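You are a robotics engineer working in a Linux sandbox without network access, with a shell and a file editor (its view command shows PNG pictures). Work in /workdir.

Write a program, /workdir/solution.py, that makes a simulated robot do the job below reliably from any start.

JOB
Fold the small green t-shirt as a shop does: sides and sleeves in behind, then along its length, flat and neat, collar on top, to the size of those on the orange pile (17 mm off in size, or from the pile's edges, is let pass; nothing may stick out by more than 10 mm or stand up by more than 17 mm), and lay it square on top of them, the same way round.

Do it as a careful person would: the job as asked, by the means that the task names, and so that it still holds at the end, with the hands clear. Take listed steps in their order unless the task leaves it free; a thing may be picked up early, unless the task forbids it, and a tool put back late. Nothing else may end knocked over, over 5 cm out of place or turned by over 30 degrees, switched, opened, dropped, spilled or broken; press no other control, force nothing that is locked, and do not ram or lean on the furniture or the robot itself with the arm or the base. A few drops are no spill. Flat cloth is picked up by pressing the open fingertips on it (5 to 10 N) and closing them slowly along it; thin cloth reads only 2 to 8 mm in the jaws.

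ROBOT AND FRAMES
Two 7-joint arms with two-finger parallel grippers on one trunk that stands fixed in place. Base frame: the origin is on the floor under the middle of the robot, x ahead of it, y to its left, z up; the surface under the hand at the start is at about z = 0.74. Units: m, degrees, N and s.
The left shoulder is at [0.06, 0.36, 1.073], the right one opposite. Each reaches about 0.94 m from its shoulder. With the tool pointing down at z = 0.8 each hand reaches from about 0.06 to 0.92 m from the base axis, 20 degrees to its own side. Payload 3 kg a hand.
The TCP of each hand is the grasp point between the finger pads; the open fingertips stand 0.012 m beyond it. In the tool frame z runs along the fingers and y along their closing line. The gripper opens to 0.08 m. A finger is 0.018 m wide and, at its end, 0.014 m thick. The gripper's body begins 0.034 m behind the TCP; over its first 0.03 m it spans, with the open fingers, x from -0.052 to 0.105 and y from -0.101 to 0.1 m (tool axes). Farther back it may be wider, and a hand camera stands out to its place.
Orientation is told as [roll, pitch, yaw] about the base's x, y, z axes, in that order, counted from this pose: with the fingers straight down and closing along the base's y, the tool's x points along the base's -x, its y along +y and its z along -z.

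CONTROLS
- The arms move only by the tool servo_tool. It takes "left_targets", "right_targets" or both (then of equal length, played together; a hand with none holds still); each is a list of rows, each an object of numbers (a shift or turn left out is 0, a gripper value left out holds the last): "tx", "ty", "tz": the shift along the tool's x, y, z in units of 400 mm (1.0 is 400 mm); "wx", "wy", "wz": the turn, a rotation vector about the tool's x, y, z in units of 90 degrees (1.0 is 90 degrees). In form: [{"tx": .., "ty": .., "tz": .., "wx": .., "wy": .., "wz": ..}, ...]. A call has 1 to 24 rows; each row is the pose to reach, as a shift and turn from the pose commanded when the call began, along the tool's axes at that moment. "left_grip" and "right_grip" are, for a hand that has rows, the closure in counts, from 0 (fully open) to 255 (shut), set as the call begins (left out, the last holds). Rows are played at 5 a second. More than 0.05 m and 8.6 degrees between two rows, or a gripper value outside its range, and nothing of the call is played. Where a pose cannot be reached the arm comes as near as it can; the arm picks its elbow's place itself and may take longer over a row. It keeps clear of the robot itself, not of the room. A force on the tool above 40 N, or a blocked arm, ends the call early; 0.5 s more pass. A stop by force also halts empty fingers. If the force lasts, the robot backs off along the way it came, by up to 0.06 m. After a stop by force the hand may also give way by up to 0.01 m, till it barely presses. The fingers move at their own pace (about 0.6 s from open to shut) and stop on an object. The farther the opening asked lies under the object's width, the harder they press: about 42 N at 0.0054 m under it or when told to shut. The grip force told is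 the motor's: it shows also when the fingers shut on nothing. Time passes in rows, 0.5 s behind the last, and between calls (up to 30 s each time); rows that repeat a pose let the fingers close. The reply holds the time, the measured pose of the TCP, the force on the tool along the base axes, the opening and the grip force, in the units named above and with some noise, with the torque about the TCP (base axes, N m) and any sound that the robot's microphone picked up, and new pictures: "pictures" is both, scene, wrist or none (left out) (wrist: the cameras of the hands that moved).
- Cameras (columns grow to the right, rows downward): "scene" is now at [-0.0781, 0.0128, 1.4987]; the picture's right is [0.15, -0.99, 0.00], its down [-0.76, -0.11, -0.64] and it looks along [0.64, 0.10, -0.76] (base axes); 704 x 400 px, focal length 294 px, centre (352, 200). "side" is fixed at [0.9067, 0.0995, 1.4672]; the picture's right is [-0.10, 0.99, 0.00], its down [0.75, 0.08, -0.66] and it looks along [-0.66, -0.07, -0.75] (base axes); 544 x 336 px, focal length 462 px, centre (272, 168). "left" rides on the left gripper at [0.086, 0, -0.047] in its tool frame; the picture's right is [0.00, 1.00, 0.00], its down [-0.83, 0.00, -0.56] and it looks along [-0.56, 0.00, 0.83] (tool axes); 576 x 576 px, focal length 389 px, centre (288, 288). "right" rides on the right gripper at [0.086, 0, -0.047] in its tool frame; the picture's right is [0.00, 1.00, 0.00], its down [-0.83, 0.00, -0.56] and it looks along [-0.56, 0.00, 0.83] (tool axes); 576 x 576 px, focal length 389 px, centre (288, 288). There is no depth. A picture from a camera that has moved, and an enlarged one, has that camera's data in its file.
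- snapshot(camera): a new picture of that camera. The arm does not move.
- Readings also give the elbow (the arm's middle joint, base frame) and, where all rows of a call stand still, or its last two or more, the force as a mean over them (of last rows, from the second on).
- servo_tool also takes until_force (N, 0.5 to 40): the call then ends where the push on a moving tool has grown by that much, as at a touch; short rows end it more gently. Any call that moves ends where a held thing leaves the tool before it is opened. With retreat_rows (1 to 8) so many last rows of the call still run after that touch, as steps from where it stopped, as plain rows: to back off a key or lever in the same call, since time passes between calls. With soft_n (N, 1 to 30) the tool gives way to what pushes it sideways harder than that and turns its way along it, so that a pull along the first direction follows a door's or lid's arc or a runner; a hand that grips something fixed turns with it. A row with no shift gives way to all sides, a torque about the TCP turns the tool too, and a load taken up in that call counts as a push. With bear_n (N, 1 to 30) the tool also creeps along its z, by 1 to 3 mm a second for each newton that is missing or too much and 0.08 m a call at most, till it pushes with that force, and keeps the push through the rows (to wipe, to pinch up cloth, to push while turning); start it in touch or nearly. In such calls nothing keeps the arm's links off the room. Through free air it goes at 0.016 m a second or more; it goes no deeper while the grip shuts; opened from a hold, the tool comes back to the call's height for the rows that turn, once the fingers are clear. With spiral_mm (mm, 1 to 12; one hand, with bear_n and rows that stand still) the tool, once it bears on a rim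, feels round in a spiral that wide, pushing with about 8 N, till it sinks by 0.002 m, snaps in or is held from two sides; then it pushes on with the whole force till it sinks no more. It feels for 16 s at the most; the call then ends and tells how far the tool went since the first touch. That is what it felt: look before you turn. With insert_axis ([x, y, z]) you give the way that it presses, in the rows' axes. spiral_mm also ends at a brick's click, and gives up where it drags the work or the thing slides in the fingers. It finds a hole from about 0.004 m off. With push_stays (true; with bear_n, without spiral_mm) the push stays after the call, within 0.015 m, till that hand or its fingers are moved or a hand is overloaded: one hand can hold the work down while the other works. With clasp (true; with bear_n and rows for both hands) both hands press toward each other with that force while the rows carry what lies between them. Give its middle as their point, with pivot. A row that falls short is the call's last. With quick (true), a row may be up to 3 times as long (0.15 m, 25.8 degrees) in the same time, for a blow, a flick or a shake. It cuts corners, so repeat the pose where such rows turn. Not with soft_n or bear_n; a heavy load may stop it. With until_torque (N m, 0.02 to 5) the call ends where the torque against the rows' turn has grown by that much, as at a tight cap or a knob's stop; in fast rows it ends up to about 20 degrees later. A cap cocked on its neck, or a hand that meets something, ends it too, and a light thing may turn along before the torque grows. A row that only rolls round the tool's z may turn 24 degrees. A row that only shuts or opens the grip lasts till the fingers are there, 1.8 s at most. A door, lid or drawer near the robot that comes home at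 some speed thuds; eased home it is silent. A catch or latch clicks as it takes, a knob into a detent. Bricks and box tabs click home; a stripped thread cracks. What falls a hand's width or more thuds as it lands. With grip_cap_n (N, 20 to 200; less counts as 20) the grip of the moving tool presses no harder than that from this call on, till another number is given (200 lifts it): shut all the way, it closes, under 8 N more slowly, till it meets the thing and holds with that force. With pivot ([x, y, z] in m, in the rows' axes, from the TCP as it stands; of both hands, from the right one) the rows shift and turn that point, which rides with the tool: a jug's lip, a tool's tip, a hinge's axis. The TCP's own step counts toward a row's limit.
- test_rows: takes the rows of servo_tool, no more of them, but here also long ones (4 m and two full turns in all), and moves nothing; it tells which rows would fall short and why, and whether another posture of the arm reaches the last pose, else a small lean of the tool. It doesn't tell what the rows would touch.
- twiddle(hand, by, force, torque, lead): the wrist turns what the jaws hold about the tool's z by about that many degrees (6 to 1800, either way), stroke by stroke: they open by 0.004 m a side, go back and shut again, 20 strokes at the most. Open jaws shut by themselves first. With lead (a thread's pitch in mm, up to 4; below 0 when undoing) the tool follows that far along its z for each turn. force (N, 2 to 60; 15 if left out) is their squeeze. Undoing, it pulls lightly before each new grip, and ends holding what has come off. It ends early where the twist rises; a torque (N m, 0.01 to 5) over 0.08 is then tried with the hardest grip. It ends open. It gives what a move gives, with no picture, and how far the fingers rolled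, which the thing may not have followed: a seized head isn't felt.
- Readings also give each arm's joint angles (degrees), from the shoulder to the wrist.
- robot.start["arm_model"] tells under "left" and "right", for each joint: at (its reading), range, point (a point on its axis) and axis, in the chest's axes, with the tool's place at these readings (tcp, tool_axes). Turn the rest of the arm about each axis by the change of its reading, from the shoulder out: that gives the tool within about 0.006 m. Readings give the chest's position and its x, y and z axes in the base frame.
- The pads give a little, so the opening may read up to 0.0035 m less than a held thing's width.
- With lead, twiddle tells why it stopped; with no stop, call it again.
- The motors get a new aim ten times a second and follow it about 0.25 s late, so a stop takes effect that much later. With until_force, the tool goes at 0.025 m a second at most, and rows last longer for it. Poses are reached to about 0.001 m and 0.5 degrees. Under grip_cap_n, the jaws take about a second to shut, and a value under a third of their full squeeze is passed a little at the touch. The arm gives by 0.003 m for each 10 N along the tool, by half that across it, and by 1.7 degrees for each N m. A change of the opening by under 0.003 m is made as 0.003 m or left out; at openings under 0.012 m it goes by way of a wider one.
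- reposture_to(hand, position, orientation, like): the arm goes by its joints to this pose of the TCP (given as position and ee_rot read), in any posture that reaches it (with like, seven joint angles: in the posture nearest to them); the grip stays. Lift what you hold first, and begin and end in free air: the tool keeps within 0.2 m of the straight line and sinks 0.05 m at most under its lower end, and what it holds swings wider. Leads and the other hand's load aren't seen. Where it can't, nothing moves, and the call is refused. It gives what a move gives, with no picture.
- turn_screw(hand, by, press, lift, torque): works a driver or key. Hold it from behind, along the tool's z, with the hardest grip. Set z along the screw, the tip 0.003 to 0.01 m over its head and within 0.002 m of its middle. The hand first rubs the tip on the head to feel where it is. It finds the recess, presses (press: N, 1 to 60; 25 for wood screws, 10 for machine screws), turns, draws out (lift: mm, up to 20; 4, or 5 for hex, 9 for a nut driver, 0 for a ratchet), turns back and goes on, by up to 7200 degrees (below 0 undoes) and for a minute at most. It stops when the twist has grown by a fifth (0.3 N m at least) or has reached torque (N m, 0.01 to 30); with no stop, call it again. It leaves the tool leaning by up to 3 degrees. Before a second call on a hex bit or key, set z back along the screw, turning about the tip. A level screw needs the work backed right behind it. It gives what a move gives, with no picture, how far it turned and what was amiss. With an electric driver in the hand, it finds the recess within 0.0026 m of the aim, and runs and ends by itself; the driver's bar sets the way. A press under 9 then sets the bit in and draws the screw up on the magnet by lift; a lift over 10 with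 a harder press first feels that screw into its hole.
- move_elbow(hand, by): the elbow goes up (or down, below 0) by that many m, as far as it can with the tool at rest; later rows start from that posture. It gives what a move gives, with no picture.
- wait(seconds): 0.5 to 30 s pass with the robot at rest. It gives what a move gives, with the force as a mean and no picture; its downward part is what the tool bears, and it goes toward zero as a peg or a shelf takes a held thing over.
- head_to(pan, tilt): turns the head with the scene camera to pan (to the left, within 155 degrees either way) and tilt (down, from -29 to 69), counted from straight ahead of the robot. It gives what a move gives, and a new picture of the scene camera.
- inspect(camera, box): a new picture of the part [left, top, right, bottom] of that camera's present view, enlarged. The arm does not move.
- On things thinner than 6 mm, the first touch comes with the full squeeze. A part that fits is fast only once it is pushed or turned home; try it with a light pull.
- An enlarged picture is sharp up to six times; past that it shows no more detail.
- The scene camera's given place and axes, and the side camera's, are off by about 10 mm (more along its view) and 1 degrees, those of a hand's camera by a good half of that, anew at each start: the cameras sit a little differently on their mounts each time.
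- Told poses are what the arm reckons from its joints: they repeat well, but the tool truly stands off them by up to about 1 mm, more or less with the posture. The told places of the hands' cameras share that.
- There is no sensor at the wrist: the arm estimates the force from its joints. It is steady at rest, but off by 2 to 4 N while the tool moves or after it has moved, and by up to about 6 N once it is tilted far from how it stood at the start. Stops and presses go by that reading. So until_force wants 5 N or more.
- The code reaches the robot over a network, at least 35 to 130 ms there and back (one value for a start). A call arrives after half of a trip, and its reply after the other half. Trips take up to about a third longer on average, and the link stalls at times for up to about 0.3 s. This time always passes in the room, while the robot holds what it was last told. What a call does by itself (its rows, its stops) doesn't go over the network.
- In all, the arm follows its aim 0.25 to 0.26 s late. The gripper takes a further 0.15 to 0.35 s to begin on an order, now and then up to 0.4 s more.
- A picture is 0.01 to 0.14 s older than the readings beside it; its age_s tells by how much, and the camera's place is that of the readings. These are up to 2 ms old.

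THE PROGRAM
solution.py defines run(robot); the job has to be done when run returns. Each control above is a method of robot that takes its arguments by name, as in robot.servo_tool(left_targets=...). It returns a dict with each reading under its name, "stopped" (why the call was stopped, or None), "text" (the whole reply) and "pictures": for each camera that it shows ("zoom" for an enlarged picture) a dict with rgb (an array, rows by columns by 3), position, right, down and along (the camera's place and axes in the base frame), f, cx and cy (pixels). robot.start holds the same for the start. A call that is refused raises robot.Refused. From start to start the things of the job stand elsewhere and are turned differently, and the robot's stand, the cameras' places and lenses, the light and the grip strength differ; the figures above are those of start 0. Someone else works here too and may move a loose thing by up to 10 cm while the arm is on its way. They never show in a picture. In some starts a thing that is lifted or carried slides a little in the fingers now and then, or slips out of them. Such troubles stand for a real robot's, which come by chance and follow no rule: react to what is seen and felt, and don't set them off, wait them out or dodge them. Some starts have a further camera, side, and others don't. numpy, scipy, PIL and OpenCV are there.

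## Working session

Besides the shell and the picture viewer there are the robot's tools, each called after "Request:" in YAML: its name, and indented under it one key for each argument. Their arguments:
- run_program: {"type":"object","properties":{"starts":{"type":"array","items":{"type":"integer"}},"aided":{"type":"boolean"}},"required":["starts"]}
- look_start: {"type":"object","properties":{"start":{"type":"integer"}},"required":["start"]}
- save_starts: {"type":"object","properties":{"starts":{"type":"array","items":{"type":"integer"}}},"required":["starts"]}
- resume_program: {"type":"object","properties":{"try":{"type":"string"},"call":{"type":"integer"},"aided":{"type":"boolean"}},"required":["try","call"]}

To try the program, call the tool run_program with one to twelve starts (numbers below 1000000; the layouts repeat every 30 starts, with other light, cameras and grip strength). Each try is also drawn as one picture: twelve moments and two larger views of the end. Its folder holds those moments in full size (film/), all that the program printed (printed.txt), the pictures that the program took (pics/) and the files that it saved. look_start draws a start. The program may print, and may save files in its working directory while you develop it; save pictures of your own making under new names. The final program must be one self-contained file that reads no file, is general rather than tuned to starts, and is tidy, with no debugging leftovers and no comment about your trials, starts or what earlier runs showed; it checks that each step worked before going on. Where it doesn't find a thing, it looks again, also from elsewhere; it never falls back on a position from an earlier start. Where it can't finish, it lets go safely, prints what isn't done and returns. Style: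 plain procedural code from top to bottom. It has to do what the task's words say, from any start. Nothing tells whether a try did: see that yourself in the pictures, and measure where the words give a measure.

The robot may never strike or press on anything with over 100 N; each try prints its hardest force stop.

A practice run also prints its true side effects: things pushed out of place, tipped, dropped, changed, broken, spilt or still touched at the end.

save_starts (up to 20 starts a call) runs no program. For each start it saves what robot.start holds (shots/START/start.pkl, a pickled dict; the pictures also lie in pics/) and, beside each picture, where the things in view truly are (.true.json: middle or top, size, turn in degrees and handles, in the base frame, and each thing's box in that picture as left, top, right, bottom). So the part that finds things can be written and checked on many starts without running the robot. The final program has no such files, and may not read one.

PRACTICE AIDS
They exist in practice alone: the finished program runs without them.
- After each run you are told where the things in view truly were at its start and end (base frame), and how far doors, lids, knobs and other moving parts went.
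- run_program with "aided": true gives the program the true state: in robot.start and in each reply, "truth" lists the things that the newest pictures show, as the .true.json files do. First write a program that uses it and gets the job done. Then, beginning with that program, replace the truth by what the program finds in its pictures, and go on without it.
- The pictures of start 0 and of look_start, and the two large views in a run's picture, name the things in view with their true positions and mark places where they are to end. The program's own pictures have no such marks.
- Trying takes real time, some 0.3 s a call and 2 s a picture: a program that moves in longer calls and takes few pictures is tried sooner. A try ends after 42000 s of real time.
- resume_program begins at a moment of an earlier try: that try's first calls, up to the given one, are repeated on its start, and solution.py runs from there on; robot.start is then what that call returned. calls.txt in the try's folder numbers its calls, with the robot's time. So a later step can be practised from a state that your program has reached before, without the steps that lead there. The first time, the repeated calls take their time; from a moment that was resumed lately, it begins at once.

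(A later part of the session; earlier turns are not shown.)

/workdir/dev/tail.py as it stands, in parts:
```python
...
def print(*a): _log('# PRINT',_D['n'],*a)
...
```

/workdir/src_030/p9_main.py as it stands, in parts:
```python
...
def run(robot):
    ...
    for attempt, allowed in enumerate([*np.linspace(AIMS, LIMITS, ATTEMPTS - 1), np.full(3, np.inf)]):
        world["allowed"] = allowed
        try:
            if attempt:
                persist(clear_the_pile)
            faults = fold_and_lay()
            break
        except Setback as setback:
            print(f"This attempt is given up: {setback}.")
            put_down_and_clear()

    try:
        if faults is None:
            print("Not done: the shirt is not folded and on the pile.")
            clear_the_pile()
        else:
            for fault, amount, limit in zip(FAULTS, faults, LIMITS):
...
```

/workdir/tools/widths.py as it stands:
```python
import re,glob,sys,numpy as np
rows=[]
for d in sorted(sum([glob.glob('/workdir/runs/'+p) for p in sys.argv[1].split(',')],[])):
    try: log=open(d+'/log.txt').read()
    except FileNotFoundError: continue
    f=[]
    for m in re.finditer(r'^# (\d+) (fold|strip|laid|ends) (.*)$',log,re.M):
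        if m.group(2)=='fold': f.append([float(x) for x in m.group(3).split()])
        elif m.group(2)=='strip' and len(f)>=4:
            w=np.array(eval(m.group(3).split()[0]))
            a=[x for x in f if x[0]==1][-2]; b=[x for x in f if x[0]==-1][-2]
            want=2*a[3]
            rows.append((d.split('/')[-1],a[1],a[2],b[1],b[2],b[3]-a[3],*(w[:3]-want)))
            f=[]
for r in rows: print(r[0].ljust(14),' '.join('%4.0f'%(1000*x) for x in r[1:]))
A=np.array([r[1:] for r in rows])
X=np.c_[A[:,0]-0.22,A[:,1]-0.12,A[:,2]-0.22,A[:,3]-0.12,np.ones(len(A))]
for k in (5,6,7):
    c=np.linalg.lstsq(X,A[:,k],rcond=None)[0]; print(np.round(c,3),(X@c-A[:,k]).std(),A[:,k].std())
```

```bash
cd /workdir; for s in 284 314 344 374 404 434 296 326 356 281 301 332; do echo "== $s v$(( (s/30)%3 ))"; grep -E '^# ' runs/030_start$s/log.txt | grep -E 'look|PRINT|strip|laid|ends \[' | sed -E 's/^# [0-9]+ //; s/look (\w{3})\w* (....)\S* (....)\S* (....)\S* (.)\w+ \S+ \[(.....)[^,]*,(.....).*/\1 \2 \5 \6 \7;/; s/# PRINT [0-9]+/\n  !/; s/This attempt is given up//' | tr '\n' ' ' | cut -c1-900; echo; done; python tools/looks.py /tmp/a.png '030_start284,030_start314,030_start344,030_start374,030_start404,030_start434' 9 220 2,11 0.33
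```

```text
== 284 v0
Non 0.25 F 0.028 0.157; end 0.46 F 0.203 0.158; sho 0.52 F 0.204 0.229; hem 0.89 F 0.185 0.190; bru 0.92 F 0.240 0.182;    ! Spreading the shirt: a hand would strike the table or the pile. bru 0.91 F 0.236 0.185; strip [0.1903,0.1808,0.1669,0.1524,0.137] 0.4272 [-0.9999,-0.0135]    ! : the shirt is off the pile's width with its sides folded in by 25 mm. Non 0.45 F 0.271 0.163; end 0.20 F 0.156 0.052; end 0.44 F 0.238 0.166; end 0.68 F 0.242 0.248; hem 0.71 T 0.188 0.234; hem 0.97 T 0.189 0.247;    ! Spreading the shirt: a hand fell short of its place. Non 0.97 T 0.187 0.249;    ! Spreading the shirt: a move was stopped: stopped in row 20 (left hand): the arm was blocked (arm near the other arm); the commanded pose is now the measured one. Non 0.97 T 0.186 0.250; 

== 314 v1
Non 0.25 F 0.100 0.157; end 0.52 F 0.248 0.228; look shoulders 0.576 0.9464 0.6117 False 0.0933 [0.18,0.2387] hem 0.80 F 0.208 0.190; hem 0.98 F 0.210 0.191; bru 0.97 F 0.231 0.191;    ! Spreading the shirt: a sleeve lies out of reach. Non 0.97 F 0.230 0.192; strip [0.1816,0.1674,0.1658,0.1584,0.1485] 0.4356 [-1.,-0.0063]    ! : the shirt is folded off the pile's size by 25 mm. Non 0.34 F 0.156 0.058; end 0.53 F 0.237 0.201; sho 0.63 F 0.199 0.206; hem 0.94 F 0.240 0.200;    ! Spreading the shirt: a sleeve lies out of reach. look None 0.9502 0.9978 0.9164 False 0.1404 [0.2416,0.2] strip [0.1896,0.1801,0.166,0.1535,0.1384] 0.4442 [-1.,-0.0026]    ! : the shirt is off the pile's width with its sides folded in by 18 mm. Non 0.42 F 0.285 0.166; end 0.26 F 0.007 0.166; 

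== 344 v2
Non 0.25 F 0.028 0.156; end 0.31 F 0.177 0.305; sho 0.42 F 0.203 0.200; end 0.49 F 0.218 0.253; sho 0.60 F 0.233 0.179; hem 0.94 F 0.240 0.198;    ! Spreading the shirt: a sleeve lies out of reach. Non 0.95 F 0.239 0.199; strip [0.1713,0.1647,0.16,0.1515,0.1374] 0.4381 [-0.9986,-0.0531]    ! Trying again: the fingers caught too little cloth. strip [0.1715,0.1651,0.1604,0.1516,0.1374] 0.4381 [-0.9986,-0.0529] ends [[-0.0064,0.0035],[0.0201,-0.0086]] [-0.0029,0.0115] laid [0.0201,0.,0.008]    ! : the shirt is off the pile's size or edges by 20 mm. 

== 374 v0
Non 0.25 F 0.101 0.157; end 0.66 F 0.241 0.226;    ! Spreading the shirt: the fingers caught too little cloth. Non 0.63 F 0.243 0.224; hem 0.78 F 0.197 0.241; hem 0.80 F 0.196 0.245;    ! Spreading the shirt: the cloth lies out of reach. sho 0.79 F 0.198 0.244; end 0.45 F 0.248 0.248; sho 0.65 F 0.201 0.252; hem 0.89 F 0.195 0.196; bru 0.95 F 0.248 0.196;    ! Spreading the shirt: a sleeve lies out of reach. Non 0.95 F 0.246 0.197; strip [0.1997,0.1686,0.1564,0.148,0.1392] 0.4348 [-0.9945,0.1044]    ! : the shirt is off the pile's width with its sides folded in by 29 mm. Non 0.41 F 0.157 0.280; end 0.17 F 0.158 0.032; end 0.45 T 0.073 0.233; end 0.44 T 0.184 0.241; 

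== 404 v1
Non 0.25 F 0.028 0.157; end 0.50 F 0.252 0.227; sho 0.66 F 0.171 0.220; hem 0.88 F 0.191 0.202; bru 0.98 F 0.199 0.200;    ! Spreading the shirt: a sleeve lies out of reach. Non 0.98 F 0.198 0.202; strip [0.2022,0.1845,0.1801,0.1726,0.1534] 0.4422 [-0.9976,0.0689]    ! : the shirt is off the pile's width with its sides folded in by 33 mm. Non 0.43 F 0.277 0.172; end 0.21 F 0.167 0.023; end 0.32 F 0.178 0.261; end 0.48 T 0.248 0.210; sho 0.61 T 0.215 0.231; hem 0.93 T 0.233 0.225;    ! Spreading the shirt: a hand fell short of its place. Non 0.92 T 0.236 0.222;    ! Spreading the shirt: a hand fell short of its place. Non 0.92 T 0.235 0.224; 

== 434 v2
Non 0.25 F 0.099 0.157; end 0.44 F 0.255 0.215; sho 0.61 F 0.185 0.241; hem 0.94 F 0.212 0.202; bru 0.96 F 0.221 0.201;    ! Spreading the shirt: a sleeve lies out of reach. Non 0.96 F 0.222 0.200; strip [0.1883,0.1803,0.1642,0.1455,0.1431] 0.4316 [-0.9921,0.1254]    ! : the shirt is off the pile's width with its sides folded in by 20 mm. Non 0.43 F 0.273 0.167; end 0.21 F 0.000 0.16];    ! Spreading the shirt: the fingers caught too little cloth. Non 0.20 F 0.167 0.045; end 0.52 T 0.234 0.235;    ! Spreading the shirt: the cloth lies out of reach. sho 0.52 T 0.237 0.233; end 0.52 T 0.241 0.241;    ! Spreading the shirt: the cloth lies out of reach. sho 0.52 T 0.243 0.239; end 0.59 F 0.211 0.235; end 0.40 T 0.260 0.214; 

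== 296 v0
Non 0.25 F 0.156 0.027; end 0.49 F 0.207 0.158; sho 0.65 F 0.228 0.241; hem 0.88 F 0.198 0.204; bru 0.91 F 0.249 0.206;    ! Spreading the shirt: a sleeve lies out of reach. Non 0.91 F 0.248 0.207; strip [0.1751,0.17,0.1671,0.1583,0.1469] 0.4385 [-0.9985,0.0546] ends [[0.0023,-0.0012],[0.0014,0.0023]] [0.0011,0.0036] laid [0.0036,0.001,0.0085] 

== 326 v1
Non 0.25 F 0.156 0.026; end 0.49 F 0.172 0.160; sho 0.65 F 0.162 0.165; hem 0.90 F 0.207 0.208; bru 0.90 F 0.246 0.209;    ! Spreading the shirt: a sleeve lies out of reach. Non 0.90 F 0.246 0.208; strip [0.1801,0.1775,0.1692,0.1661,0.1417] 0.4365 [-0.9985,0.0539] ends [[0.0052,-0.0004],[0.0081,-0.0031]] [0.0048,0.005] laid [0.0081,0.001,0.0087] 

== 356 v2
Non 0.25 F 0.101 0.159; end 0.48 F 0.250 0.223; sho 0.71 F 0.244 0.222; hem 0.92 F 0.241 0.211;    ! Spreading the shirt: a sleeve lies out of reach. Non 0.92 F 0.241 0.212; strip [0.1828,0.1784,0.1732,0.1623,0.1495] 0.4407 [-0.9977,0.0671] ends [[0.0013,-0.001],[-0.001,0.0039]] [0.0003,0.0029] laid [0.0039,0.002,0.008] 

== 281 v0
Non 0.25 F 0.103 0.156; end 0.51 F 0.248 0.238; sho 0.52 F 0.157 0.165; hem 0.85 F 0.198 0.203; hem 0.93 F 0.203 0.198; bru 0.96 F 0.251 0.201; bru 0.96 F 0.252 0.249; strip [0.1731,0.174,0.1729,0.1648,0.1528] 0.4403 [-0.9998,0.0181] ends [[0.0013,-0.0008],[0.0021,0.0066]] [0.0005,0.0087] laid [0.0087,0.021,0.0065]    ! : the shirt sticks out by 21 mm. Non 0.21 T 0.032 0.161; end 0.35 T 0.262 0.198; sho 0.67 F 0.251 0.22]; hem 0.83 T 0.190 0.190; 

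== 301 v1
Non 0.25 F 0.157 0.026; end 0.42 F 0.161 0.159; sho 0.60 T 0.228 0.236; hem 0.86 F 0.208 0.239; sho 0.67 T 0.227 0.230; hem 0.75 F 0.205 0.241; sho 0.69 T 0.243 0.247; hem 0.80 F 0.192 0.191; hem 0.96 F 0.190 0.184; bru 0.97 F 0.244 0.188; bru 0.98 F 0.247 0.246; strip [0.1616,0.1623,0.1645,0.1601,0.1442] 0.4377 [-0.9983,0.0589] ends [[0.0015,0.0044],[-0.0076,-0.0051]] [0.0059,-0.0127] laid [0.0127,0.,0.008] 

== 332 v2
Non 0.25 F 0.028 0.157; end 0.70 F 0.227 0.220; hem 0.92 F 0.176 0.187; bru 0.95 F 0.251 0.190; bru 0.94 F 0.254 0.243; strip [0.1708,0.1709,0.1674,0.1588,0.1502] 0.4336 [-0.9968,0.0794] ends [[0.0005,0.0066],[-0.0057,0.003]] [0.0071,-0.0028] laid [0.0071,0.,0.005] 
```

View /tmp/a.png

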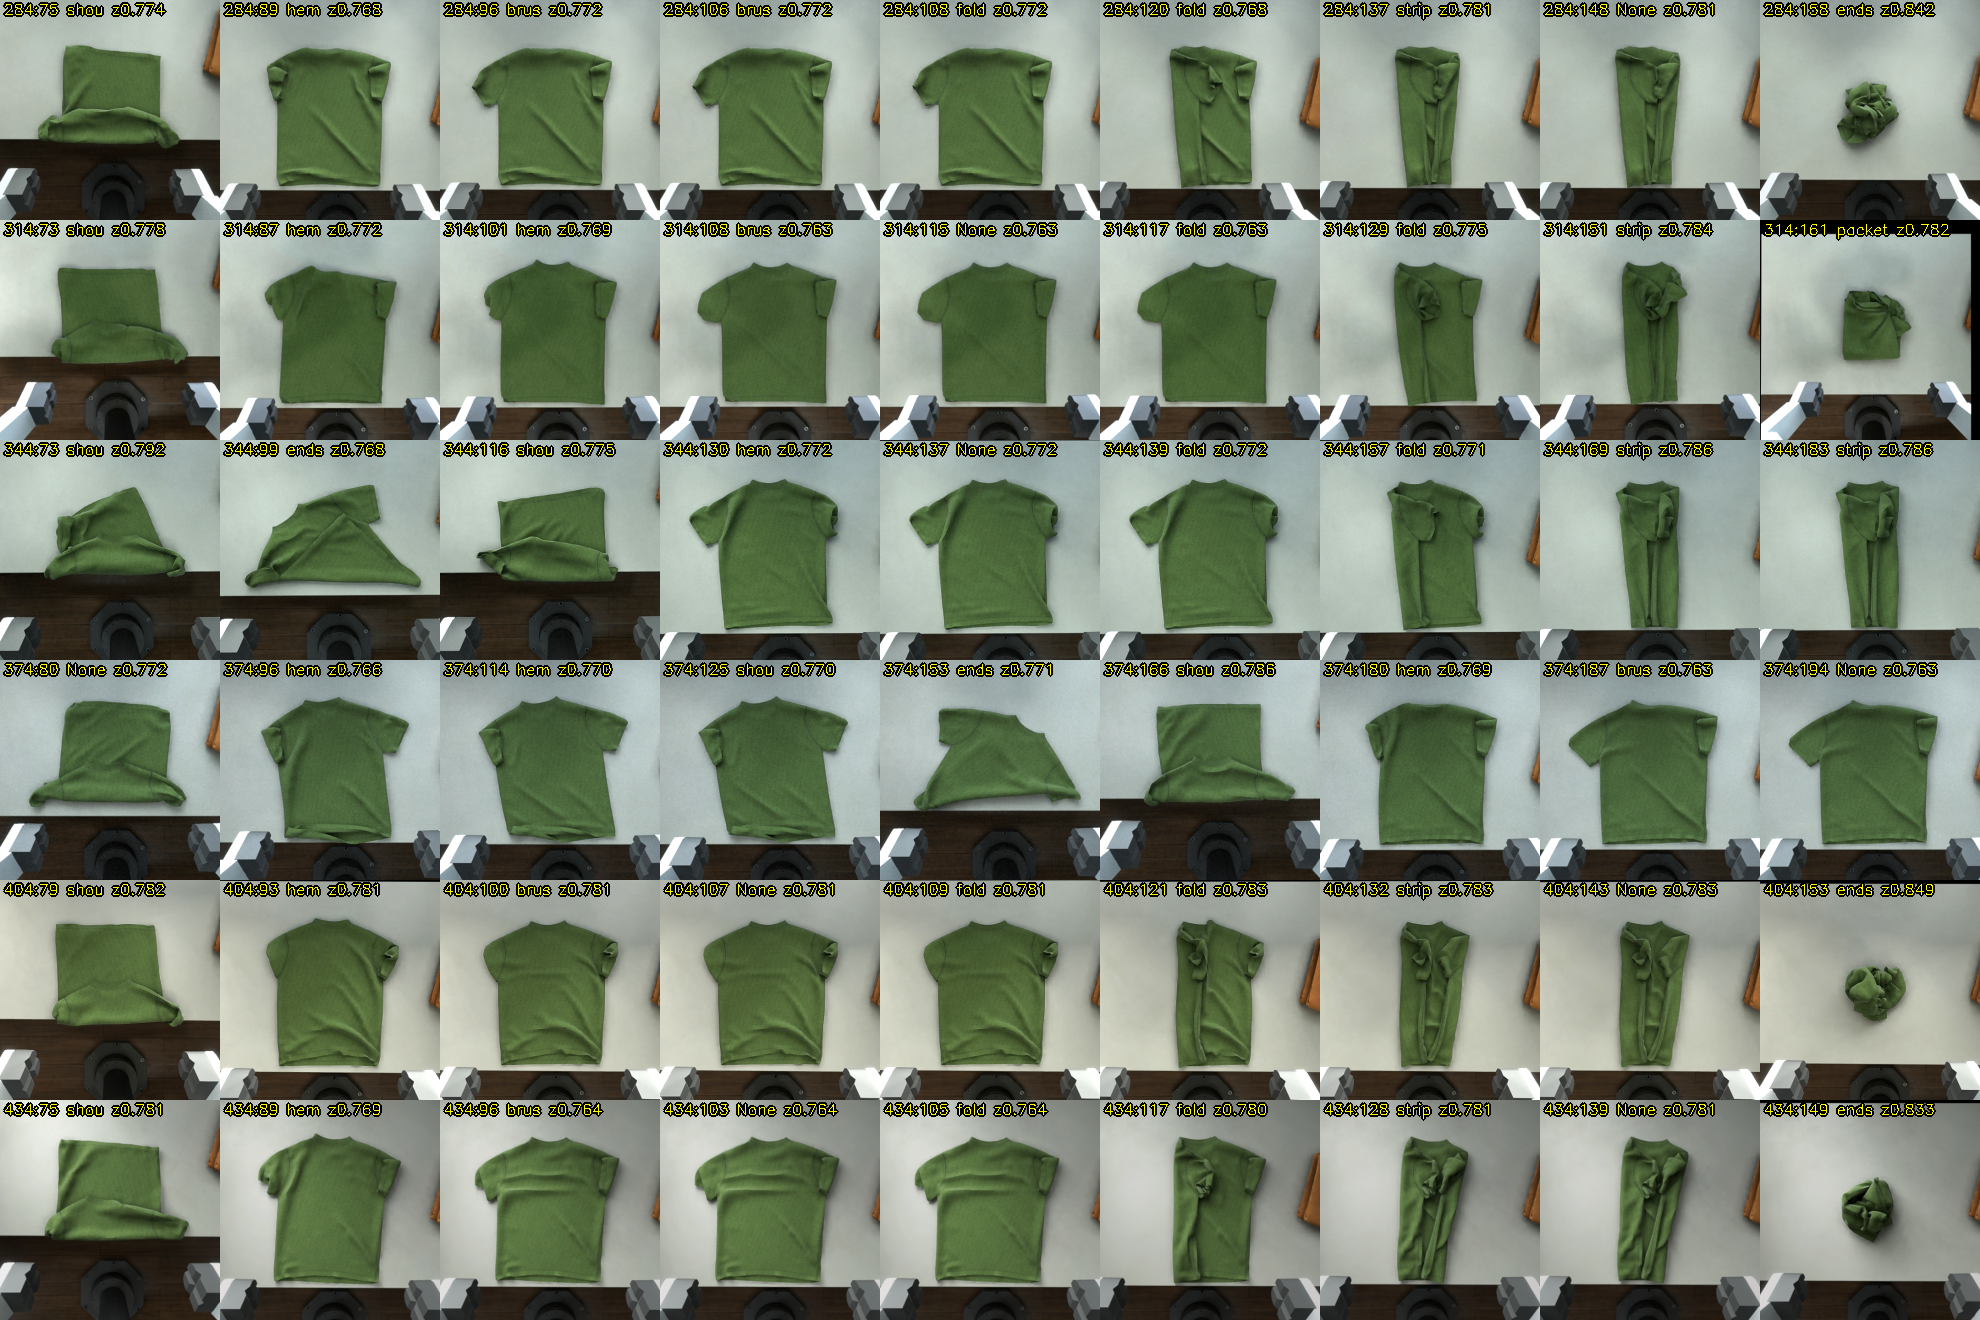

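```bash
cd /workdir && python tools/widths.py '030_*' | head -15; for s in 284 314 344 374 404 434; do grep -E 'carry<carry_side<fold_side|would fall|out of reach, app' runs/030_start$s/log.txt | sed -E 's/ w=[0-9]+//; s/carry<carry_side<fold_side\S*//; s/F\[[^]]*\]//g' | cut -c1-170 | head -9; echo; done
```

```text
030_start281    230  134  225  122    1    3    3    2
030_start284    214  138  153  130    2   28   18    4
030_start296    228  126  174  115    6    7    2   -1
030_start301    225  130  225  128    0   -7   -6   -4
030_start314    216  140  161  140    9   13   -1   -3
030_start314    212  120  165  125    4   21   12   -2
030_start326    225  123  185  115    9   12    9    1
030_start332    230  129  223  125    6   -0   -0   -4
030_start344    220  120  167  145    6    2   -4   -9
030_start356    217  123  183  115    1   14    9    4
030_start374    226  138  167  135    9   32    1  -11
030_start404    181  115  162  135    9   36   18   14
030_start434    208  136  166  135    9   23   15   -1
[-0.595  0.552 -0.275 -0.362  0.   ] 0.006177703650823791 0.012596679378349943
[-0.545  0.339 -0.093 -0.554  0.003] 0.00378274778888442 0.00789402440468581
    TXT left hand would fall short: row 2, 3, 4, 5, 6, 7, 8, 9, 10, 11, 12 (row 2: joint 7 at its end (1 is at the shoulder); short by 0.194 m and 112.0 degrees; another 
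[115] t=211.4  l:[0.8265,0.0396,0.7628][7,20,-178]  w0.003 r:[0.5527,0.0781,0.7607][-0.,-20,0.]  w0.003 
    TXT left hand would fall short: row 2, 3, 4, 5, 6, 7, 8, 9, 10, 11, 12 (row 2: joint 7 at its end (1 is at the shoulder); short by 0.079 m and 68.0 degrees; another p
    TXT right hand would fall short: row 9 (row 9: the arm would meet the other arm; short by 0.007 m and 1.0 degrees; another posture of the arm reaches the last pose)
    TXT left hand would fall short: row 2, 3, 4, 5, 6, 7, 8, 9, 10, 11, 12 (row 2: joint 7 at its end (1 is at the shoulder); short by 0.079 m and 68.0 degrees; another p
    TXT left hand out of reach, approached as far as the arm can: row 11 (row 11: the arm would meet the other arm; short by 0.008 m and 4.0 degrees)
[132] t=246.2  l:[0.5519,0.0098,0.7606][0.,-20,2]  w0.0038 r:[0.8319,-0.0137,0.7667][4,-29,1]  w0.0038 
    TXT left hand out of reach, approached as far as the arm can: row 19 (row 19: the arm would meet the other arm; short by 0.016 m and 3.0 degrees)
    TXT right hand out of reach, approached as far as the arm can: row 19 (row 19: the arm would meet the other arm; short by 0.009 m and 1.0 degrees)

    TXT left hand would fall short: row 2, 3, 4, 5, 6, 7, 8, 9, 10, 11, 12 (row 2: joint 2, 7 at its end (1 is at the shoulder); short by 0.194 m and 111.0 degrees; anoth
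[124] t=221.4  l:[0.8219,0.0427,0.7637][8,18,-178]  w0.0029 r:[0.5559,0.0816,0.7599][0.,-20,1]  w0.0032 
    TXT left hand would fall short: row 2, 3, 4, 5, 6, 7, 8, 9, 10, 11, 12 (row 2: joint 7 at its end (1 is at the shoulder); short by 0.073 m and 66.0 degrees; another p
    TXT right hand would fall short: row 9, 10, 11, 12 (row 9: the arm would meet the other arm; short by 0.008 m and 1.0 degrees; another posture of the arm reaches the 
    TXT left hand would fall short: row 2, 3, 4, 5, 6, 7, 8, 9, 10, 11, 12 (row 2: joint 7 at its end (1 is at the shoulder); short by 0.073 m and 66.0 degrees; another p
    TXT right hand would fall short: row 9, 10, 11, 12 (row 9: the arm would meet the other arm; short by 0.008 m and 1.0 degrees; another posture of the arm reaches the 
    TXT left hand out of reach, approached as far as the arm can: row 13 (row 13: the arm would meet the other arm; short by 0.008 m and 4.0 degrees)
[141] t=255.4  l:[0.5489,-0.0012,0.7607][-0.,-20,4]  w0.0034 r:[0.8212,-0.0117,0.7677][4,-25,3]  w0.0044 
    TXT left hand out of reach, approached as far as the arm can: row 2 (row 2: the arm would meet the other arm; short by 0.017 m and 10.0 degrees)

    TXT left hand would fall short: row 2, 3, 4, 5, 6, 7, 8, 9, 10, 11, 12 (row 2: joint 7 at its end (1 is at the shoulder); short by 0.2 m and 109.0 degrees; another po
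[146] t=273.6  l:[0.8531,0.0575,0.7627][9,27,-175]  w0.0027 r:[0.5561,0.0943,0.7603][-0.,-20,3]  w0.003 
    TXT left hand would fall short: row 2, 3, 4, 5, 6, 7, 8, 9, 10, 11, 12 (row 2: joint 7 at its end (1 is at the shoulder); short by 0.075 m and 66.0 degrees; another p
    TXT right hand would fall short: row 8, 9, 10, 11, 12 (row 8: the arm would meet the other arm; short by 0.009 m and 1.0 degrees; another posture of the arm reaches t
    TXT left hand would fall short: row 2, 3, 4, 5, 6, 7, 8, 9, 10, 11, 12 (row 2: joint 7 at its end (1 is at the shoulder); short by 0.075 m and 66.0 degrees; another p
    TXT right hand would fall short: row 9, 10, 11, 12 (row 9: the arm would meet the other arm; short by 0.02 m and 2.0 degrees; another posture of the arm reaches the l
[164] t=306.9  l:[0.5507,0.0136,0.7602][-0.,-20,4]  w0.0032 r:[0.8248,-0.0055,0.7675][5,-27,3]  w0.0045 

    TXT left hand would fall short: row 2, 3, 4, 5, 6, 7, 8, 9, 10, 11, 12 (row 2: joint 2, 7 at its end (1 is at the shoulder); short by 0.196 m and 111.0 degrees; anoth
[203] t=360.7  l:[0.8286,0.0273,0.7627][10,24,-177]  w0.0041 r:[0.5577,0.0752,0.7589][0.,-20,1]  w0.0033 
    TXT left hand out of reach, approached as far as the arm can: row 2 (row 2: the arm would meet the other arm; short by 0.008 m and 1.0 degrees)
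    TXT right hand out of reach, approached as far as the arm can: row 1 (row 1: the arm would meet the other arm; short by 0.073 m and 0.0 degrees)
    TXT left hand would fall short: row 2, 3, 4, 5, 6, 7, 8, 9, 10, 11, 12 (row 2: joint 7 at its end (1 is at the shoulder); short by 0.081 m and 70.0 degrees; another p
    TXT left hand would fall short: row 2, 3, 4, 5, 6, 7, 8, 9, 10, 11, 12 (row 2: joint 7 at its end (1 is at the shoulder); short by 0.081 m and 70.0 degrees; another p
[218] t=389.7  l:[0.5495,0.0183,0.7609][0.,-20,0.]  w0.0041 r:[0.8257,-0.0238,0.7671][4,-25,-1]  w0.0044 

    TXT left hand would fall short: row 2, 3, 4, 5, 6, 7, 8, 9, 10, 11, 12 (row 2: joint 7 at its end (1 is at the shoulder); short by 0.181 m and 108.0 degrees; another 
[116] t=206.9  l:[0.8559,0.0704,0.7657][6,27,-178]  w0.0034 r:[0.5596,0.0772,0.7598][0.,-20,1]  w0.0031 
[127] t=232.4  l:[0.562,0.0049,0.7608][-0.,-20,-0.]  w0.0028 r:[0.8326,-0.0336,0.7669][4,-25,-1]  w0.0034 
    TXT left hand would fall short: row 3 (row 3: the arm would meet the other arm; short by 0.025 m and 0.0 degrees; another posture of the arm reaches the last pose)
    TXT right hand would fall short: row 3 (row 3: the arm would meet the other arm; short by 0.025 m and 0.0 degrees; another posture of the arm reaches the last pose)
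    TXT left hand would fall short: row 3 (row 3: the arm would meet the other arm; short by 0.025 m and 0.0 degrees; another posture of the arm reaches the last pose)
    TXT right hand would fall short: row 3 (row 3: the arm would meet the other arm; short by 0.025 m and 0.0 degrees; another posture of the arm reaches the last pose)
    TXT left hand out of reach, approached as far as the arm can: row 9 (row 9: the arm would meet the other arm; short by 0.02 m and 0.0 degrees)
    TXT right hand out of reach, approached as far as the arm can: row 9 (row 9: the arm would meet the other arm; short by 0.036 m and 5.0 degrees)

    TXT left hand would fall short: row 11, 12 (row 11: joint 7 at its end (1 is at the shoulder); short by 0.009 m and 93.0 degrees; another posture of the arm reaches t
[112] t=196.7  l:[0.8282,0.044,0.7618][5,21,180]  w0.0036 r:[0.5591,0.0806,0.7607][-0.,-20,-1]  w0.0028 
[123] t=222.1  l:[0.5505,0.0231,0.7595][0.,-20,-0.]  w0.0032 r:[0.8282,-0.0282,0.7679][3,-23,-0.]  w0.0038 
```

```bash
cd /workdir && grep -E '^# [0-9]+ (push|pile|packet|PRINT)|PRINT|T orange' runs/030_start344/log.txt | awk '/packet/{f=1} f' | cut -c1-150 | head -50; python tools/looks.py /tmp/a.png '030_start344,030_start281' 6 320 8,14 0.22
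```

```text
# 193 packet [0.7289,0.052] 3.629 [0.2115,0.1851] [[0.6173,0.1236],[0.635,-0.0388]]
# 201 packet [0.641,0.1487] -177.2 [0.2098,0.1862] [[0.7478,0.0736],[0.7396,0.2363]]
    T orange [0.8,-0.365,0.771] -14
    T orange [0.81,-0.365,0.75] -17
# 205 pile [0.7998,-0.3616] -14.75 [0.2266,0.187] [0.0127,0.0196,0.0176,0.0163] True
# 205 push right 90 [0.7808,-0.1467] 24.85 0.0359
    T orange [0.8,-0.365,0.771] -14
    T orange [0.81,-0.365,0.75] -17
# 207 pile [0.8003,-0.3618] -14.64 [0.2257,0.1886] [0.0122,0.0189,0.0194,0.0167] True
    T orange [0.787,-0.144,0.771] 23
    T orange [0.799,-0.145,0.75] 15
# 214 pile [0.7862,-0.1438] 20.11 [0.228,0.1991] [0.0221,0.0194,0.0225,0.0239] True
# 216 packet [0.6407,0.1493] -177.3 [0.2102,0.1862] [[0.7474,0.0747],[0.7398,0.2363]]
    T orange [0.787,-0.144,0.771] 23
    T orange [0.799,-0.145,0.75] 15
# 230 packet [0.7938,-0.1563] 20.2 [0.2244,0.2015] [[0.6552,-0.1042],[0.714,-0.2593]]
    T orange [0.787,-0.144,0.771] 23
    T orange [0.799,-0.145,0.75] 15
    T orange [0.787,-0.144,0.771] 23
    T orange [0.799,-0.145,0.75] 15
    T orange [0.787,-0.144,0.771] 23
    T orange [0.799,-0.145,0.75] 15
    T orange [0.787,-0.144,0.771] 23
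    T orange [0.799,-0.145,0.75] 15
    T orange [0.787,-0.144,0.771] 23
    T orange [0.799,-0.145,0.75] 15
# 254 packet [0.7958,-0.1557] 20.18 [0.2239,0.1985] [[0.6581,-0.1013],[0.7159,-0.2593]]
# PRINT 254 This attempt is given up: the shirt is off the pile's size or edges by 20 mm.
    T orange [0.787,-0.144,0.771] 23
    T orange [0.799,-0.145,0.75] 15
    T orange [0.787,-0.144,0.771] 23
    T orange [0.799,-0.145,0.75] 15
# 277 pile [0.7868,-0.1439] 20.33 [0.2278,0.1986] [0.0212,0.0189,0.0229,0.0237] True
# 277 push right -90 [0.8055,-0.3605] -10.47 0.0089
    T orange [0.787,-0.144,0.771] 23
    T orange [0.799,-0.145,0.75] 15
# 279 pile [0.7857,-0.143] 21.61 [0.226,0.1923] [0.0178,0.0144,0.0199,0.0209] True
    T orange [0.832,-0.359,0.771] 6
    T orange [0.841,-0.322,0.75] 12
# 286 pile [0.8296,-0.3427] 7.602 [0.2278,0.2201] [0.0268,0.0164,0.0237,0.0241] True
# 286 push right -90 [0.8315,-0.3626] 3.202 0.0427
    T orange [0.832,-0.359,0.771] 6
    T orange [0.841,-0.322,0.75] 12
# 288 pile [0.8297,-0.3403] 6.872 [0.2259,0.2238] [0.0291,0.0136,0.0215,0.0245] True
    T orange [0.829,-0.392,0.771] 0.
    T orange [0.843,-0.357,0.75] 5
# 294 pile [0.8286,-0.3725] -0.0012 [0.2242,0.22] [0.0123,0.0189,0.0225,0.0292] True
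```

View /tmp/a.png

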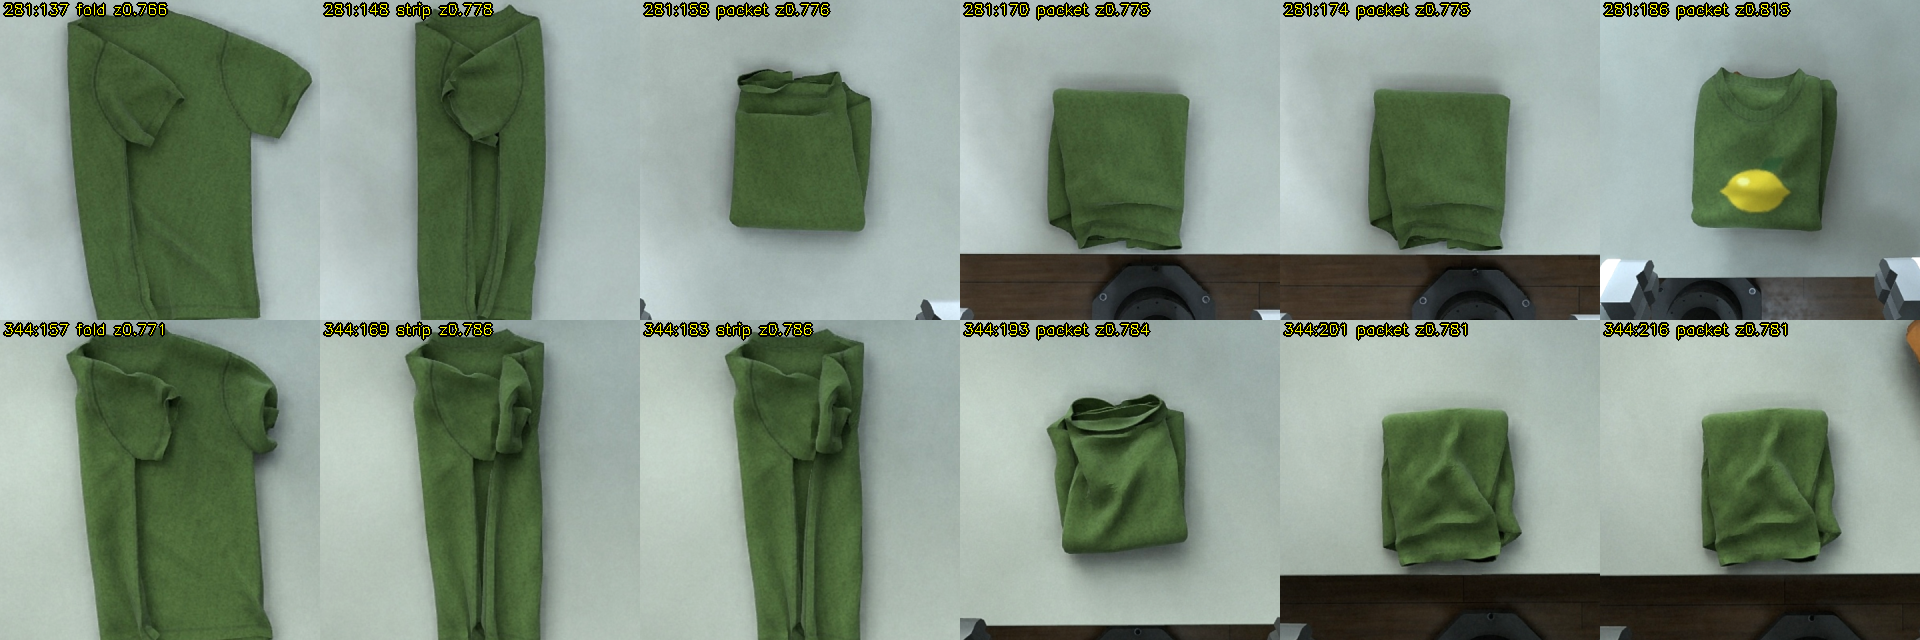

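```bash
cd /workdir && cat > /tmp/p.py <<'E'
import re,glob,numpy as np
from collections import defaultdict
st=defaultdict(list)
for d in sorted(glob.glob('/workdir/runs/02[5-7]_start*')+glob.glob('/workdir/runs/030_start*')):
    L=open(d+'/log.txt').read().split('\n'); last=None
    for ln in L:
        if ln.startswith('[') and 'stay<pinch' in ln: last=ln
        m=re.match(r'# \d+ pinch (\S+)',ln)
        if m:
            for h,rot,w in re.findall(r'([lr]):\[[^]]*\](\[[^]]*\]) F\S+ w(\S+)',last):
                r=eval(rot); w=float(w)
                if w<0.015 and w in eval(m.group(1)): st[int(np.hypot(r[0],r[1])//6*6)].append(w)
for k in sorted(st): a=np.array(st[k]); print(k,len(a),(a<0.0015).sum(),np.median(a))
for d in sorted(glob.glob('/workdir/runs/02[4-7]_start*')+glob.glob('/workdir/runs/030_start*')):
    log=open(d+'/log.txt').read()
    P=re.findall(r'T orange (\S+) (\S+)\n    T orange (\S+) (\S+)',log)
    if not P or 'push' not in log: continue
    out=[]
    for a,ya,b,yb in P:
        a,b=np.array(eval(a)),np.array(eval(b)); t=np.radians(float(ya)); dd=(a-b)[:2]
        o=(round(1000*(dd@[np.cos(t),np.sin(t)])),round(1000*(dd@[-np.sin(t),np.cos(t)])),round(float(ya)-float(yb)))
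        if not out or np.abs(np.subtract(o,out[-1])).max()>1: out.append(o)
    print(d[-12:],int(d.split('start')[1])%30,len(re.findall(r'# \d+ push',log)),out)
E
python /tmp/p.py
```

```text
0 891 8 0.0033
6 36 0 0.0039
12 216 5 0.0043
18 187 1 0.0032
24 12 1 0.00345
30 17 0 0.0034
36 7 0 0.0036
024_start121 1 2 [(-10, -1, 3), (-13, -10, 2), (-11, -1, 3)]
024_start123 3 2 [(-6, -8, 2), (-10, 1, 1), (-8, -7, 2)]
024_start126 6 2 [(-10, 1, 3), (-10, -2, 2)]
024_start127 7 2 [(-12, -9, 3)]
024_start136 16 2 [(-8, -5, 3), (-10, -5, 2)]
024_start139 19 2 [(-10, -3, 2), (-13, -10, 1), (-11, -3, 0)]
024_start146 26 2 [(-8, -6, 3), (-11, -5, 1), (-11, -1, 2)]
025_start152 2 8 [(-5, -7, 3), (-13, -9, 1), (-8, -7, 1), (-15, -11, 0), (-12, -2, 1), (-11, -6, 1), (-8, -8, 0)]
025_start155 5 2 [(-6, -8, 2), (-11, -5, 2), (-8, -7, 2)]
025_start158 8 2 [(-9, -5, 2), (-10, -3, 1)]
025_start159 9 3 [(-9, -2, 3), (-14, -11, 2), (-11, -1, 2), (-11, 1, 2)]
025_start160 10 2 [(-10, -1, 3), (-14, -9, 2), (-11, 1, 2)]
025_start164 14 4 [(-10, -2, 3), (-12, -5, 1), (-14, -9, 1), (-12, 0, 1)]
025_start168 18 2 [(-6, -8, 2), (-11, 1, 2), (-7, -8, 2)]
025_start170 20 2 [(-7, -7, 3), (-11, -5, 1), (-9, -5, 2)]
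025_start171 21 4 [(-10, -4, 2), (-12, -8, 2), (-10, -1, 1), (-10, -3, 2)]
026_start188 8 2 [(-9, -5, 2), (-10, -3, 2), (-10, -5, 2)]
026_start197 17 2 [(-11, -6, 2), (-10, -2, 2), (-10, -5, 2)]
026_start202 22 2 [(-6, -8, 3), (-10, -2, 1), (-6, -8, 2)]
026_start204 24 2 [(-10, 1, 3), (-13, -10, 2), (-10, -1, 2)]
026_start205 25 1 [(-13, -6, 2), (-9, -3, 1)]
026_start208 28 2 [(-10, -3, 3), (-13, -9, 2), (-11, -2, 2)]
026_start209 29 2 [(-10, 0, 3), (-14, -10, 2), (-11, 1, 2)]
027_start218 8 4 [(-9, -5, 2), (-10, -2, 1), (-10, -6, 1), (-10, -3, 0), (-9, -9, 1)]
027_start227 17 4 [(-11, -4, 2), (-9, -2, 2), (-10, -4, 2), (-9, -2, 2), (-11, -4, 1)]
027_start229 19 2 [(-10, -3, 2), (-12, -7, 2), (-10, -5, 2)]
027_start235 25 2 [(-13, -6, 2), (-7, -1, 1), (-13, -5, 2)]
027_start239 29 2 [(-10, 0, 3), (-13, -10, 2), (-10, 0, 2)]
027_start266 26 2 [(-8, -6, 3), (-13, -8, 2), (-11, -16, -7)]
030_start296 26 2 [(-8, -6, 3), (-12, -8, 1), (-12, -13, -5)]
030_start301 1 2 [(-10, -1, 3), (-13, -7, 2), (-11, 1, 2)]
030_start326 26 2 [(-8, -6, 3), (-13, -8, 1), (-11, -4, -1)]
030_start332 2 2 [(-5, -7, 3), (-12, -10, 1), (-7, -6, 2)]
030_start344 14 3 [(-10, -2, 3), (-11, 6, 8), (-13, -36, -6)]
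030_start356 26 2 [(-8, -6, 3), (-13, -8, 1), (-12, -15, -7)]
```

```bash
cd /workdir && for r in 030_start356 030_start326 024_start146 030_start344 025_start164; do echo == $r; grep -E '^# [0-9]+ push|^\[.*[ ]push<|TXT.*(out of reach|blocked)' runs/$r/log.txt | awk '/push/{f=1} f' | sed -E 's/ w=[0-9]+//; s/push<\S*//; s/ w0\.0[0-9]+//g; s/[lr]:\[0\.(4|39)[0-9]*,-?0\.5[12][^ ]* F\S+//' | cut -c1-150 | head -13; done
```

```text
== 030_start356
# 151 push right 90 [0.7304,-0.1004] 3.409 0.0167
[154] t=274.6   r:[0.6682,-0.3492,0.8365][0.,30,-110] F[-0.,-0.,-0.] 
[155] t=278.3   r:[0.6671,-0.3503,0.7576][0.,30,-110] F[1,-1,-2] 
[156] t=281.9   r:[0.7361,-0.2043,0.7581][0.,30,-86] F[1,-0.,-1] 
[157] t=283.8   r:[0.7378,-0.2341,0.8578][0.,30,-86] F[0.,-1,-1] 
# 195 push right -90 [0.7136,-0.2275] -21.3 0.0028
[198] t=356.3   r:[0.7135,0.0294,0.8441][-10,30,95] F[2,-0.,-2] 
[199] t=360.1   r:[0.7123,0.0277,0.7631][-10,30,95] F[-0.,-1,-2] 
[200] t=363.6   r:[0.7517,-0.1262,0.7692][-10,30,66] F[2,5,10] 
[201] t=365.6   r:[0.7537,-0.0994,0.8628][-10,30,66] F[4,-1,-1] 
== 030_start326
# 156 push right 90 [0.7295,-0.1017] 3.228 0.0171
[159] t=288.1   r:[0.6659,-0.3504,0.8373][-0.,30,-110] F[1,-0.,0.] 
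[160] t=291.9   r:[0.6665,-0.3512,0.7571][0.,30,-110] F[1,1,1] 
[161] t=295.5   r:[0.735,-0.2053,0.7566][-0.,30,-87] F[0.,-0.,1] 
[162] t=297.4   r:[0.7362,-0.2364,0.8561][-0.,30,-87] F[-1,1,0.] 
# 196 push left -90 [0.719,-0.2282] -12.24 0.0151
[199] t=364.4  l:[0.7171,0.0212,0.8382][-0.,30,94] F[0.,-0.,2]  
[200] t=368.2  l:[0.7172,0.0192,0.7559][-0.,30,95] F[1,-0.,3]  
[201] t=371.8  l:[0.741,-0.1259,0.764][-10,30,75] F[0.,1,2]  
[202] t=374.0  l:[0.7383,-0.0961,0.8632][-10,30,75] F[0.,-1,1]  
== 024_start146
# 271 push right 90 [0.7018,-0.0913] -2.483 0.
[274] t=551.5   r:[0.6686,-0.3519,0.8375][0.,30,-109] F[-2,-1,1] 
[275] t=555.3   r:[0.6697,-0.3522,0.7574][-0.,30,-109] F[-0.,1,0.] 
[276] t=558.9   r:[0.6969,-0.196,0.7555][-0.,30,-93] F[-2,0.,1] 
[277] t=560.8   r:[0.6957,-0.2256,0.8557][-0.,30,-92] F[-1,0.,-1] 
# 302 push left -90 [0.7147,-0.2338] -4.212 0.0274
[305] t=618.3  l:[0.7209,0.0356,0.8369][-0.,30,90] F[-0.,-2,0.]  
[306] t=622.1  l:[0.719,0.0351,0.7563][-0.,30,90] F[0.,-2,1]  
[307] t=625.7  l:[0.7232,-0.1305,0.7573][0.,30,86] F[-0.,-0.,-1]  
[308] t=627.6  l:[0.7256,-0.0999,0.8574][-0.,30,86] F[0.,-2,-1]  
== 030_start344
# 205 push right 90 [0.7808,-0.1467] 24.85 0.0359
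[208] t=402.1   r:[0.7668,-0.4864,0.8373][0.,30,-105] F[-1,1,-1] 
[209] t=406.0   r:[0.7668,-0.4871,0.7577][0.,30,-105] F[-0.,-0.,1] 
[210] t=411.5   r:[0.8277,-0.271,0.7646][11,30,-67] F[0.,-3,6] 
[211] t=412.7   r:[0.826,-0.243,0.7654][11,30,-62] F[0.,-2,6] 
[212] t=414.8   r:[0.8297,-0.271,0.863][10,30,-63] F[-1,1,-1] 
# 277 push right -90 [0.8055,-0.3605] -10.47 0.0089
[280] t=553.9   r:[0.7412,-0.0229,0.8405][-6,30,109] F[-1,-2,4] 
[281] t=557.7   r:[0.7418,-0.0227,0.761][-6,30,109] F[-1,1,3] 
[282] t=563.2   r:[0.8217,-0.226,0.7699][-10,30,80] F[-2,6,12] 
[283] t=564.4   r:[0.8247,-0.2543,0.7704][-10,30,77] F[-2,4,14] 
[284] t=566.4   r:[0.8207,-0.2276,0.8629][-10,30,77] F[-2,-2,2] 
# 286 push right -90 [0.8315,-0.3626] 3.202 0.0427
== 025_start164
# 193 push right 90 [0.7019,-0.1118] 26.59 0.1473
[196] t=384.7   r:[0.7658,-0.488,0.8373][0.,30,-105] F[-0.,0.,-0.] 
[197] t=388.5   r:[0.7662,-0.4877,0.7569][0.,30,-105] F[0.,0.,-1] 
[198] t=393.9   r:[0.7615,-0.2354,0.7583][0.,30,-69] F[2,1,-2] 
[199] t=395.0   r:[0.7486,-0.2051,0.7579][0.,30,-64] F[-0.,-0.,-1] 
[200] t=397.0   r:[0.7619,-0.232,0.858][0.,30,-64] F[1,0.,-3] 
# 202 push right -90 [0.7554,-0.1706] 16.24 0.0431
[205] t=405.1   r:[0.7036,0.0295,0.8375][0.,30,111] F[0.,-1,0.] 
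[206] t=408.9   r:[0.7051,0.0308,0.759][-0.,30,111] F[0.,0.,3] 
[207] t=412.5   r:[0.7257,-0.0706,0.7551][0.,30,106] F[-1,1,-1] 
[208] t=414.4   r:[0.7173,-0.0421,0.855][0.,30,106] F[-1,1,-1] 
# 221 push right -90 [0.7953,-0.3687] -3.765 0.0223
[224] t=436.7   r:[0.745,-0.045,0.8385][0.,30,104] F[-1,1,-1] 
```

```bash
cd /workdir && cat tools/fetchsim.py; diff <(sed -n '/^def pushing_pose/,/^def push(/p' src_025/p8_pile.py) <(sed -n '/^def pushing_pose/,/^def push(/p' src/p8_pile.py); grep -A8 'def fetching_cost' src_025/p8_pile.py
```

```text
import sys,json,time; sys.path.insert(0,'/workdir/tools')
exec(open('/workdir/tools/off.py').read())
edges={}
for d in glob.glob('/workdir/runs/0[12]*_start*'):
    try: m=re.findall(r'survey \w+ \d+ (\[\S*\])',open(d+'/log.txt').read())
    except: continue
    if m: edges[int(d.split('start')[1])%30]=eval(m[-1])[6]
rng=np.random.default_rng(int(sys.argv[1]) if len(sys.argv)>1 else 0); J=float(sys.argv[2]) if len(sys.argv)>2 else 0
for k in range(30):
    t=[t for t in json.load(open('/workdir/shots/%d/pics/000_scene.true.json'%k))['things'] if 'orange' in t['name']]; t=max(t,key=lambda t:t['centre'][2])
    world['edge']=(edges.get(k,t['centre'][0]-0.25),0)
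    pile=dict(middle=np.array(t['centre'][:2])+J*toward(rng.uniform(0,360)),way=toward(t['yaw']+90),size=np.array([0.2255,0.187])); world['pile']=world['home']=pile
    y = max(work_line()[1], np.clip(world["pile"]["middle"][0] - 0.64, 0.11, 0.15))
    packet={'points':np.array([[0.5,y-0.095]])}
    o='%2d e%.2f (%.2f,%.2f,%3.0f) wl%s y%.2f c%.3f'%(k,world['edge'][0],*pile['middle'],heading(pile['way']),work_line().round(2),y,fetching_cost(pile,packet))
    t0=time.time()
    for cost,und in((lambda p:fetching_cost(p,packet),True),(distance_from_home,False)):
        for i in range(6):
            plan=cost(pile)>0.025 and plan_push(pile,cost,und)
            if not plan: break
            pile=plan[2][-1]; pile=dict(pile,middle=pile['middle']+rng.normal(0,0.005,2),way=toward(heading(pile['way'])+np.sign(plan[1])*2+rng.normal(0,1.5)))
            o+=' %s%d>(%.2f,%.2f,%.0f)'%(plan[0][0],plan[1],*pile['middle'],heading(pile['way']))
        o+=' c%.3f |'%cost(pile)
    print(o,'%.1fs'%(time.time()-t0))
1a2
>     """Both fingertips at one side of the pile, the hand leaning back from it and, at arm's length, a little towards its shoulder."""
4,5c5,8
<     return make_pose(pile["middle"] - (half + 0.012 + gap) * inward, TOUCH + 0.005,
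<                      wrap(heading(inward) + 180, -25 * SIDE[hand]), 30 * inward)
---
>     pose = make_pose(pile["middle"] - (half + 0.011 + gap) * inward, TOUCH + 0.005, wrap(heading(inward) + 180, -25 * SIDE[hand]), 30 * inward)
>     arm = wrist_of(hand, pose) - SHOULDER[hand]
>     tilt = np.clip(300 * (np.linalg.norm(arm) - WRIST_FAR), 0, 9)
>     return pose + [0, 0, 0.0007 * tilt, 0, *(tilt * np.sign(arm[:2] @ left_of(inward)) * left_of(inward))]
10c13
<     return np.ptp([pose[3] for pose in path]) < 90 and all(reaches(hand, pose, WRIST_FAR + 0.02) for pose in path)
---
>     return np.ptp([pose[3] for pose in path]) < 90 and all(reaches(hand, pose, 0.011) for pose in path)
15,17c18,20
<     plans = [(side, pushed(pile, side, slant, bend * length, length), 0.05 * length + 0.0002 * abs(slant) + 0.00002 * abs(bend) + 0.02 * (side % 180 == 0))
<              for side in (90, -90, 0, 180) for slant in (-15, 0, 15)
<              for bend in np.arange(-150, 151, 30) for length in np.arange(0.02, 0.36, 0.015)]
---
>     most_bend = 180 if undoable else 220
>     plans = [(side, pushed(pile, side, bend * length, length), 0.05 * length + 0.00002 * abs(bend) + 0.02 * (side % 180 == 0))
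>              for side in (90, -90, 0, 180) for bend in np.arange(-most_bend, most_bend + 1, 20) for length in np.arange(0.02, 0.36, 0.01)]
21,22c24,25
<         on_table = all((corners[:, 0] > table_edge(corners[:, 1]) + 0.005).all() for corners in map(pile_corners, steps))
<         hands = [hand for hand in HANDS[::-1] if on_table and can_push(hand, steps, side)]
---
>         from_edge = [(corners[:, 0] - table_edge(corners[:, 1])).min() for corners in map(pile_corners, steps)]
>         hands = [hand for hand in HANDS[::-1] if min(from_edge) > min(0.005, from_edge[0] - 0.003) and can_push(hand, steps, side)]
def fetching_cost(pile, packet):
    """How far the pile lies out of the left hand's reach, or too close to the packet."""
    corners = pile_corners(pile)
    far_left = np.linalg.norm(corners[0 if pile["way"][0] > 0 else 2] - SHOULDER["left"][:2])
    return max(0, far_left - 0.84) + 2 * max(0, corners[:, 1].max() + 0.07 - packet["points"][:, 1].min())


def distance_from_home(pile):
    home = world["home"]
```

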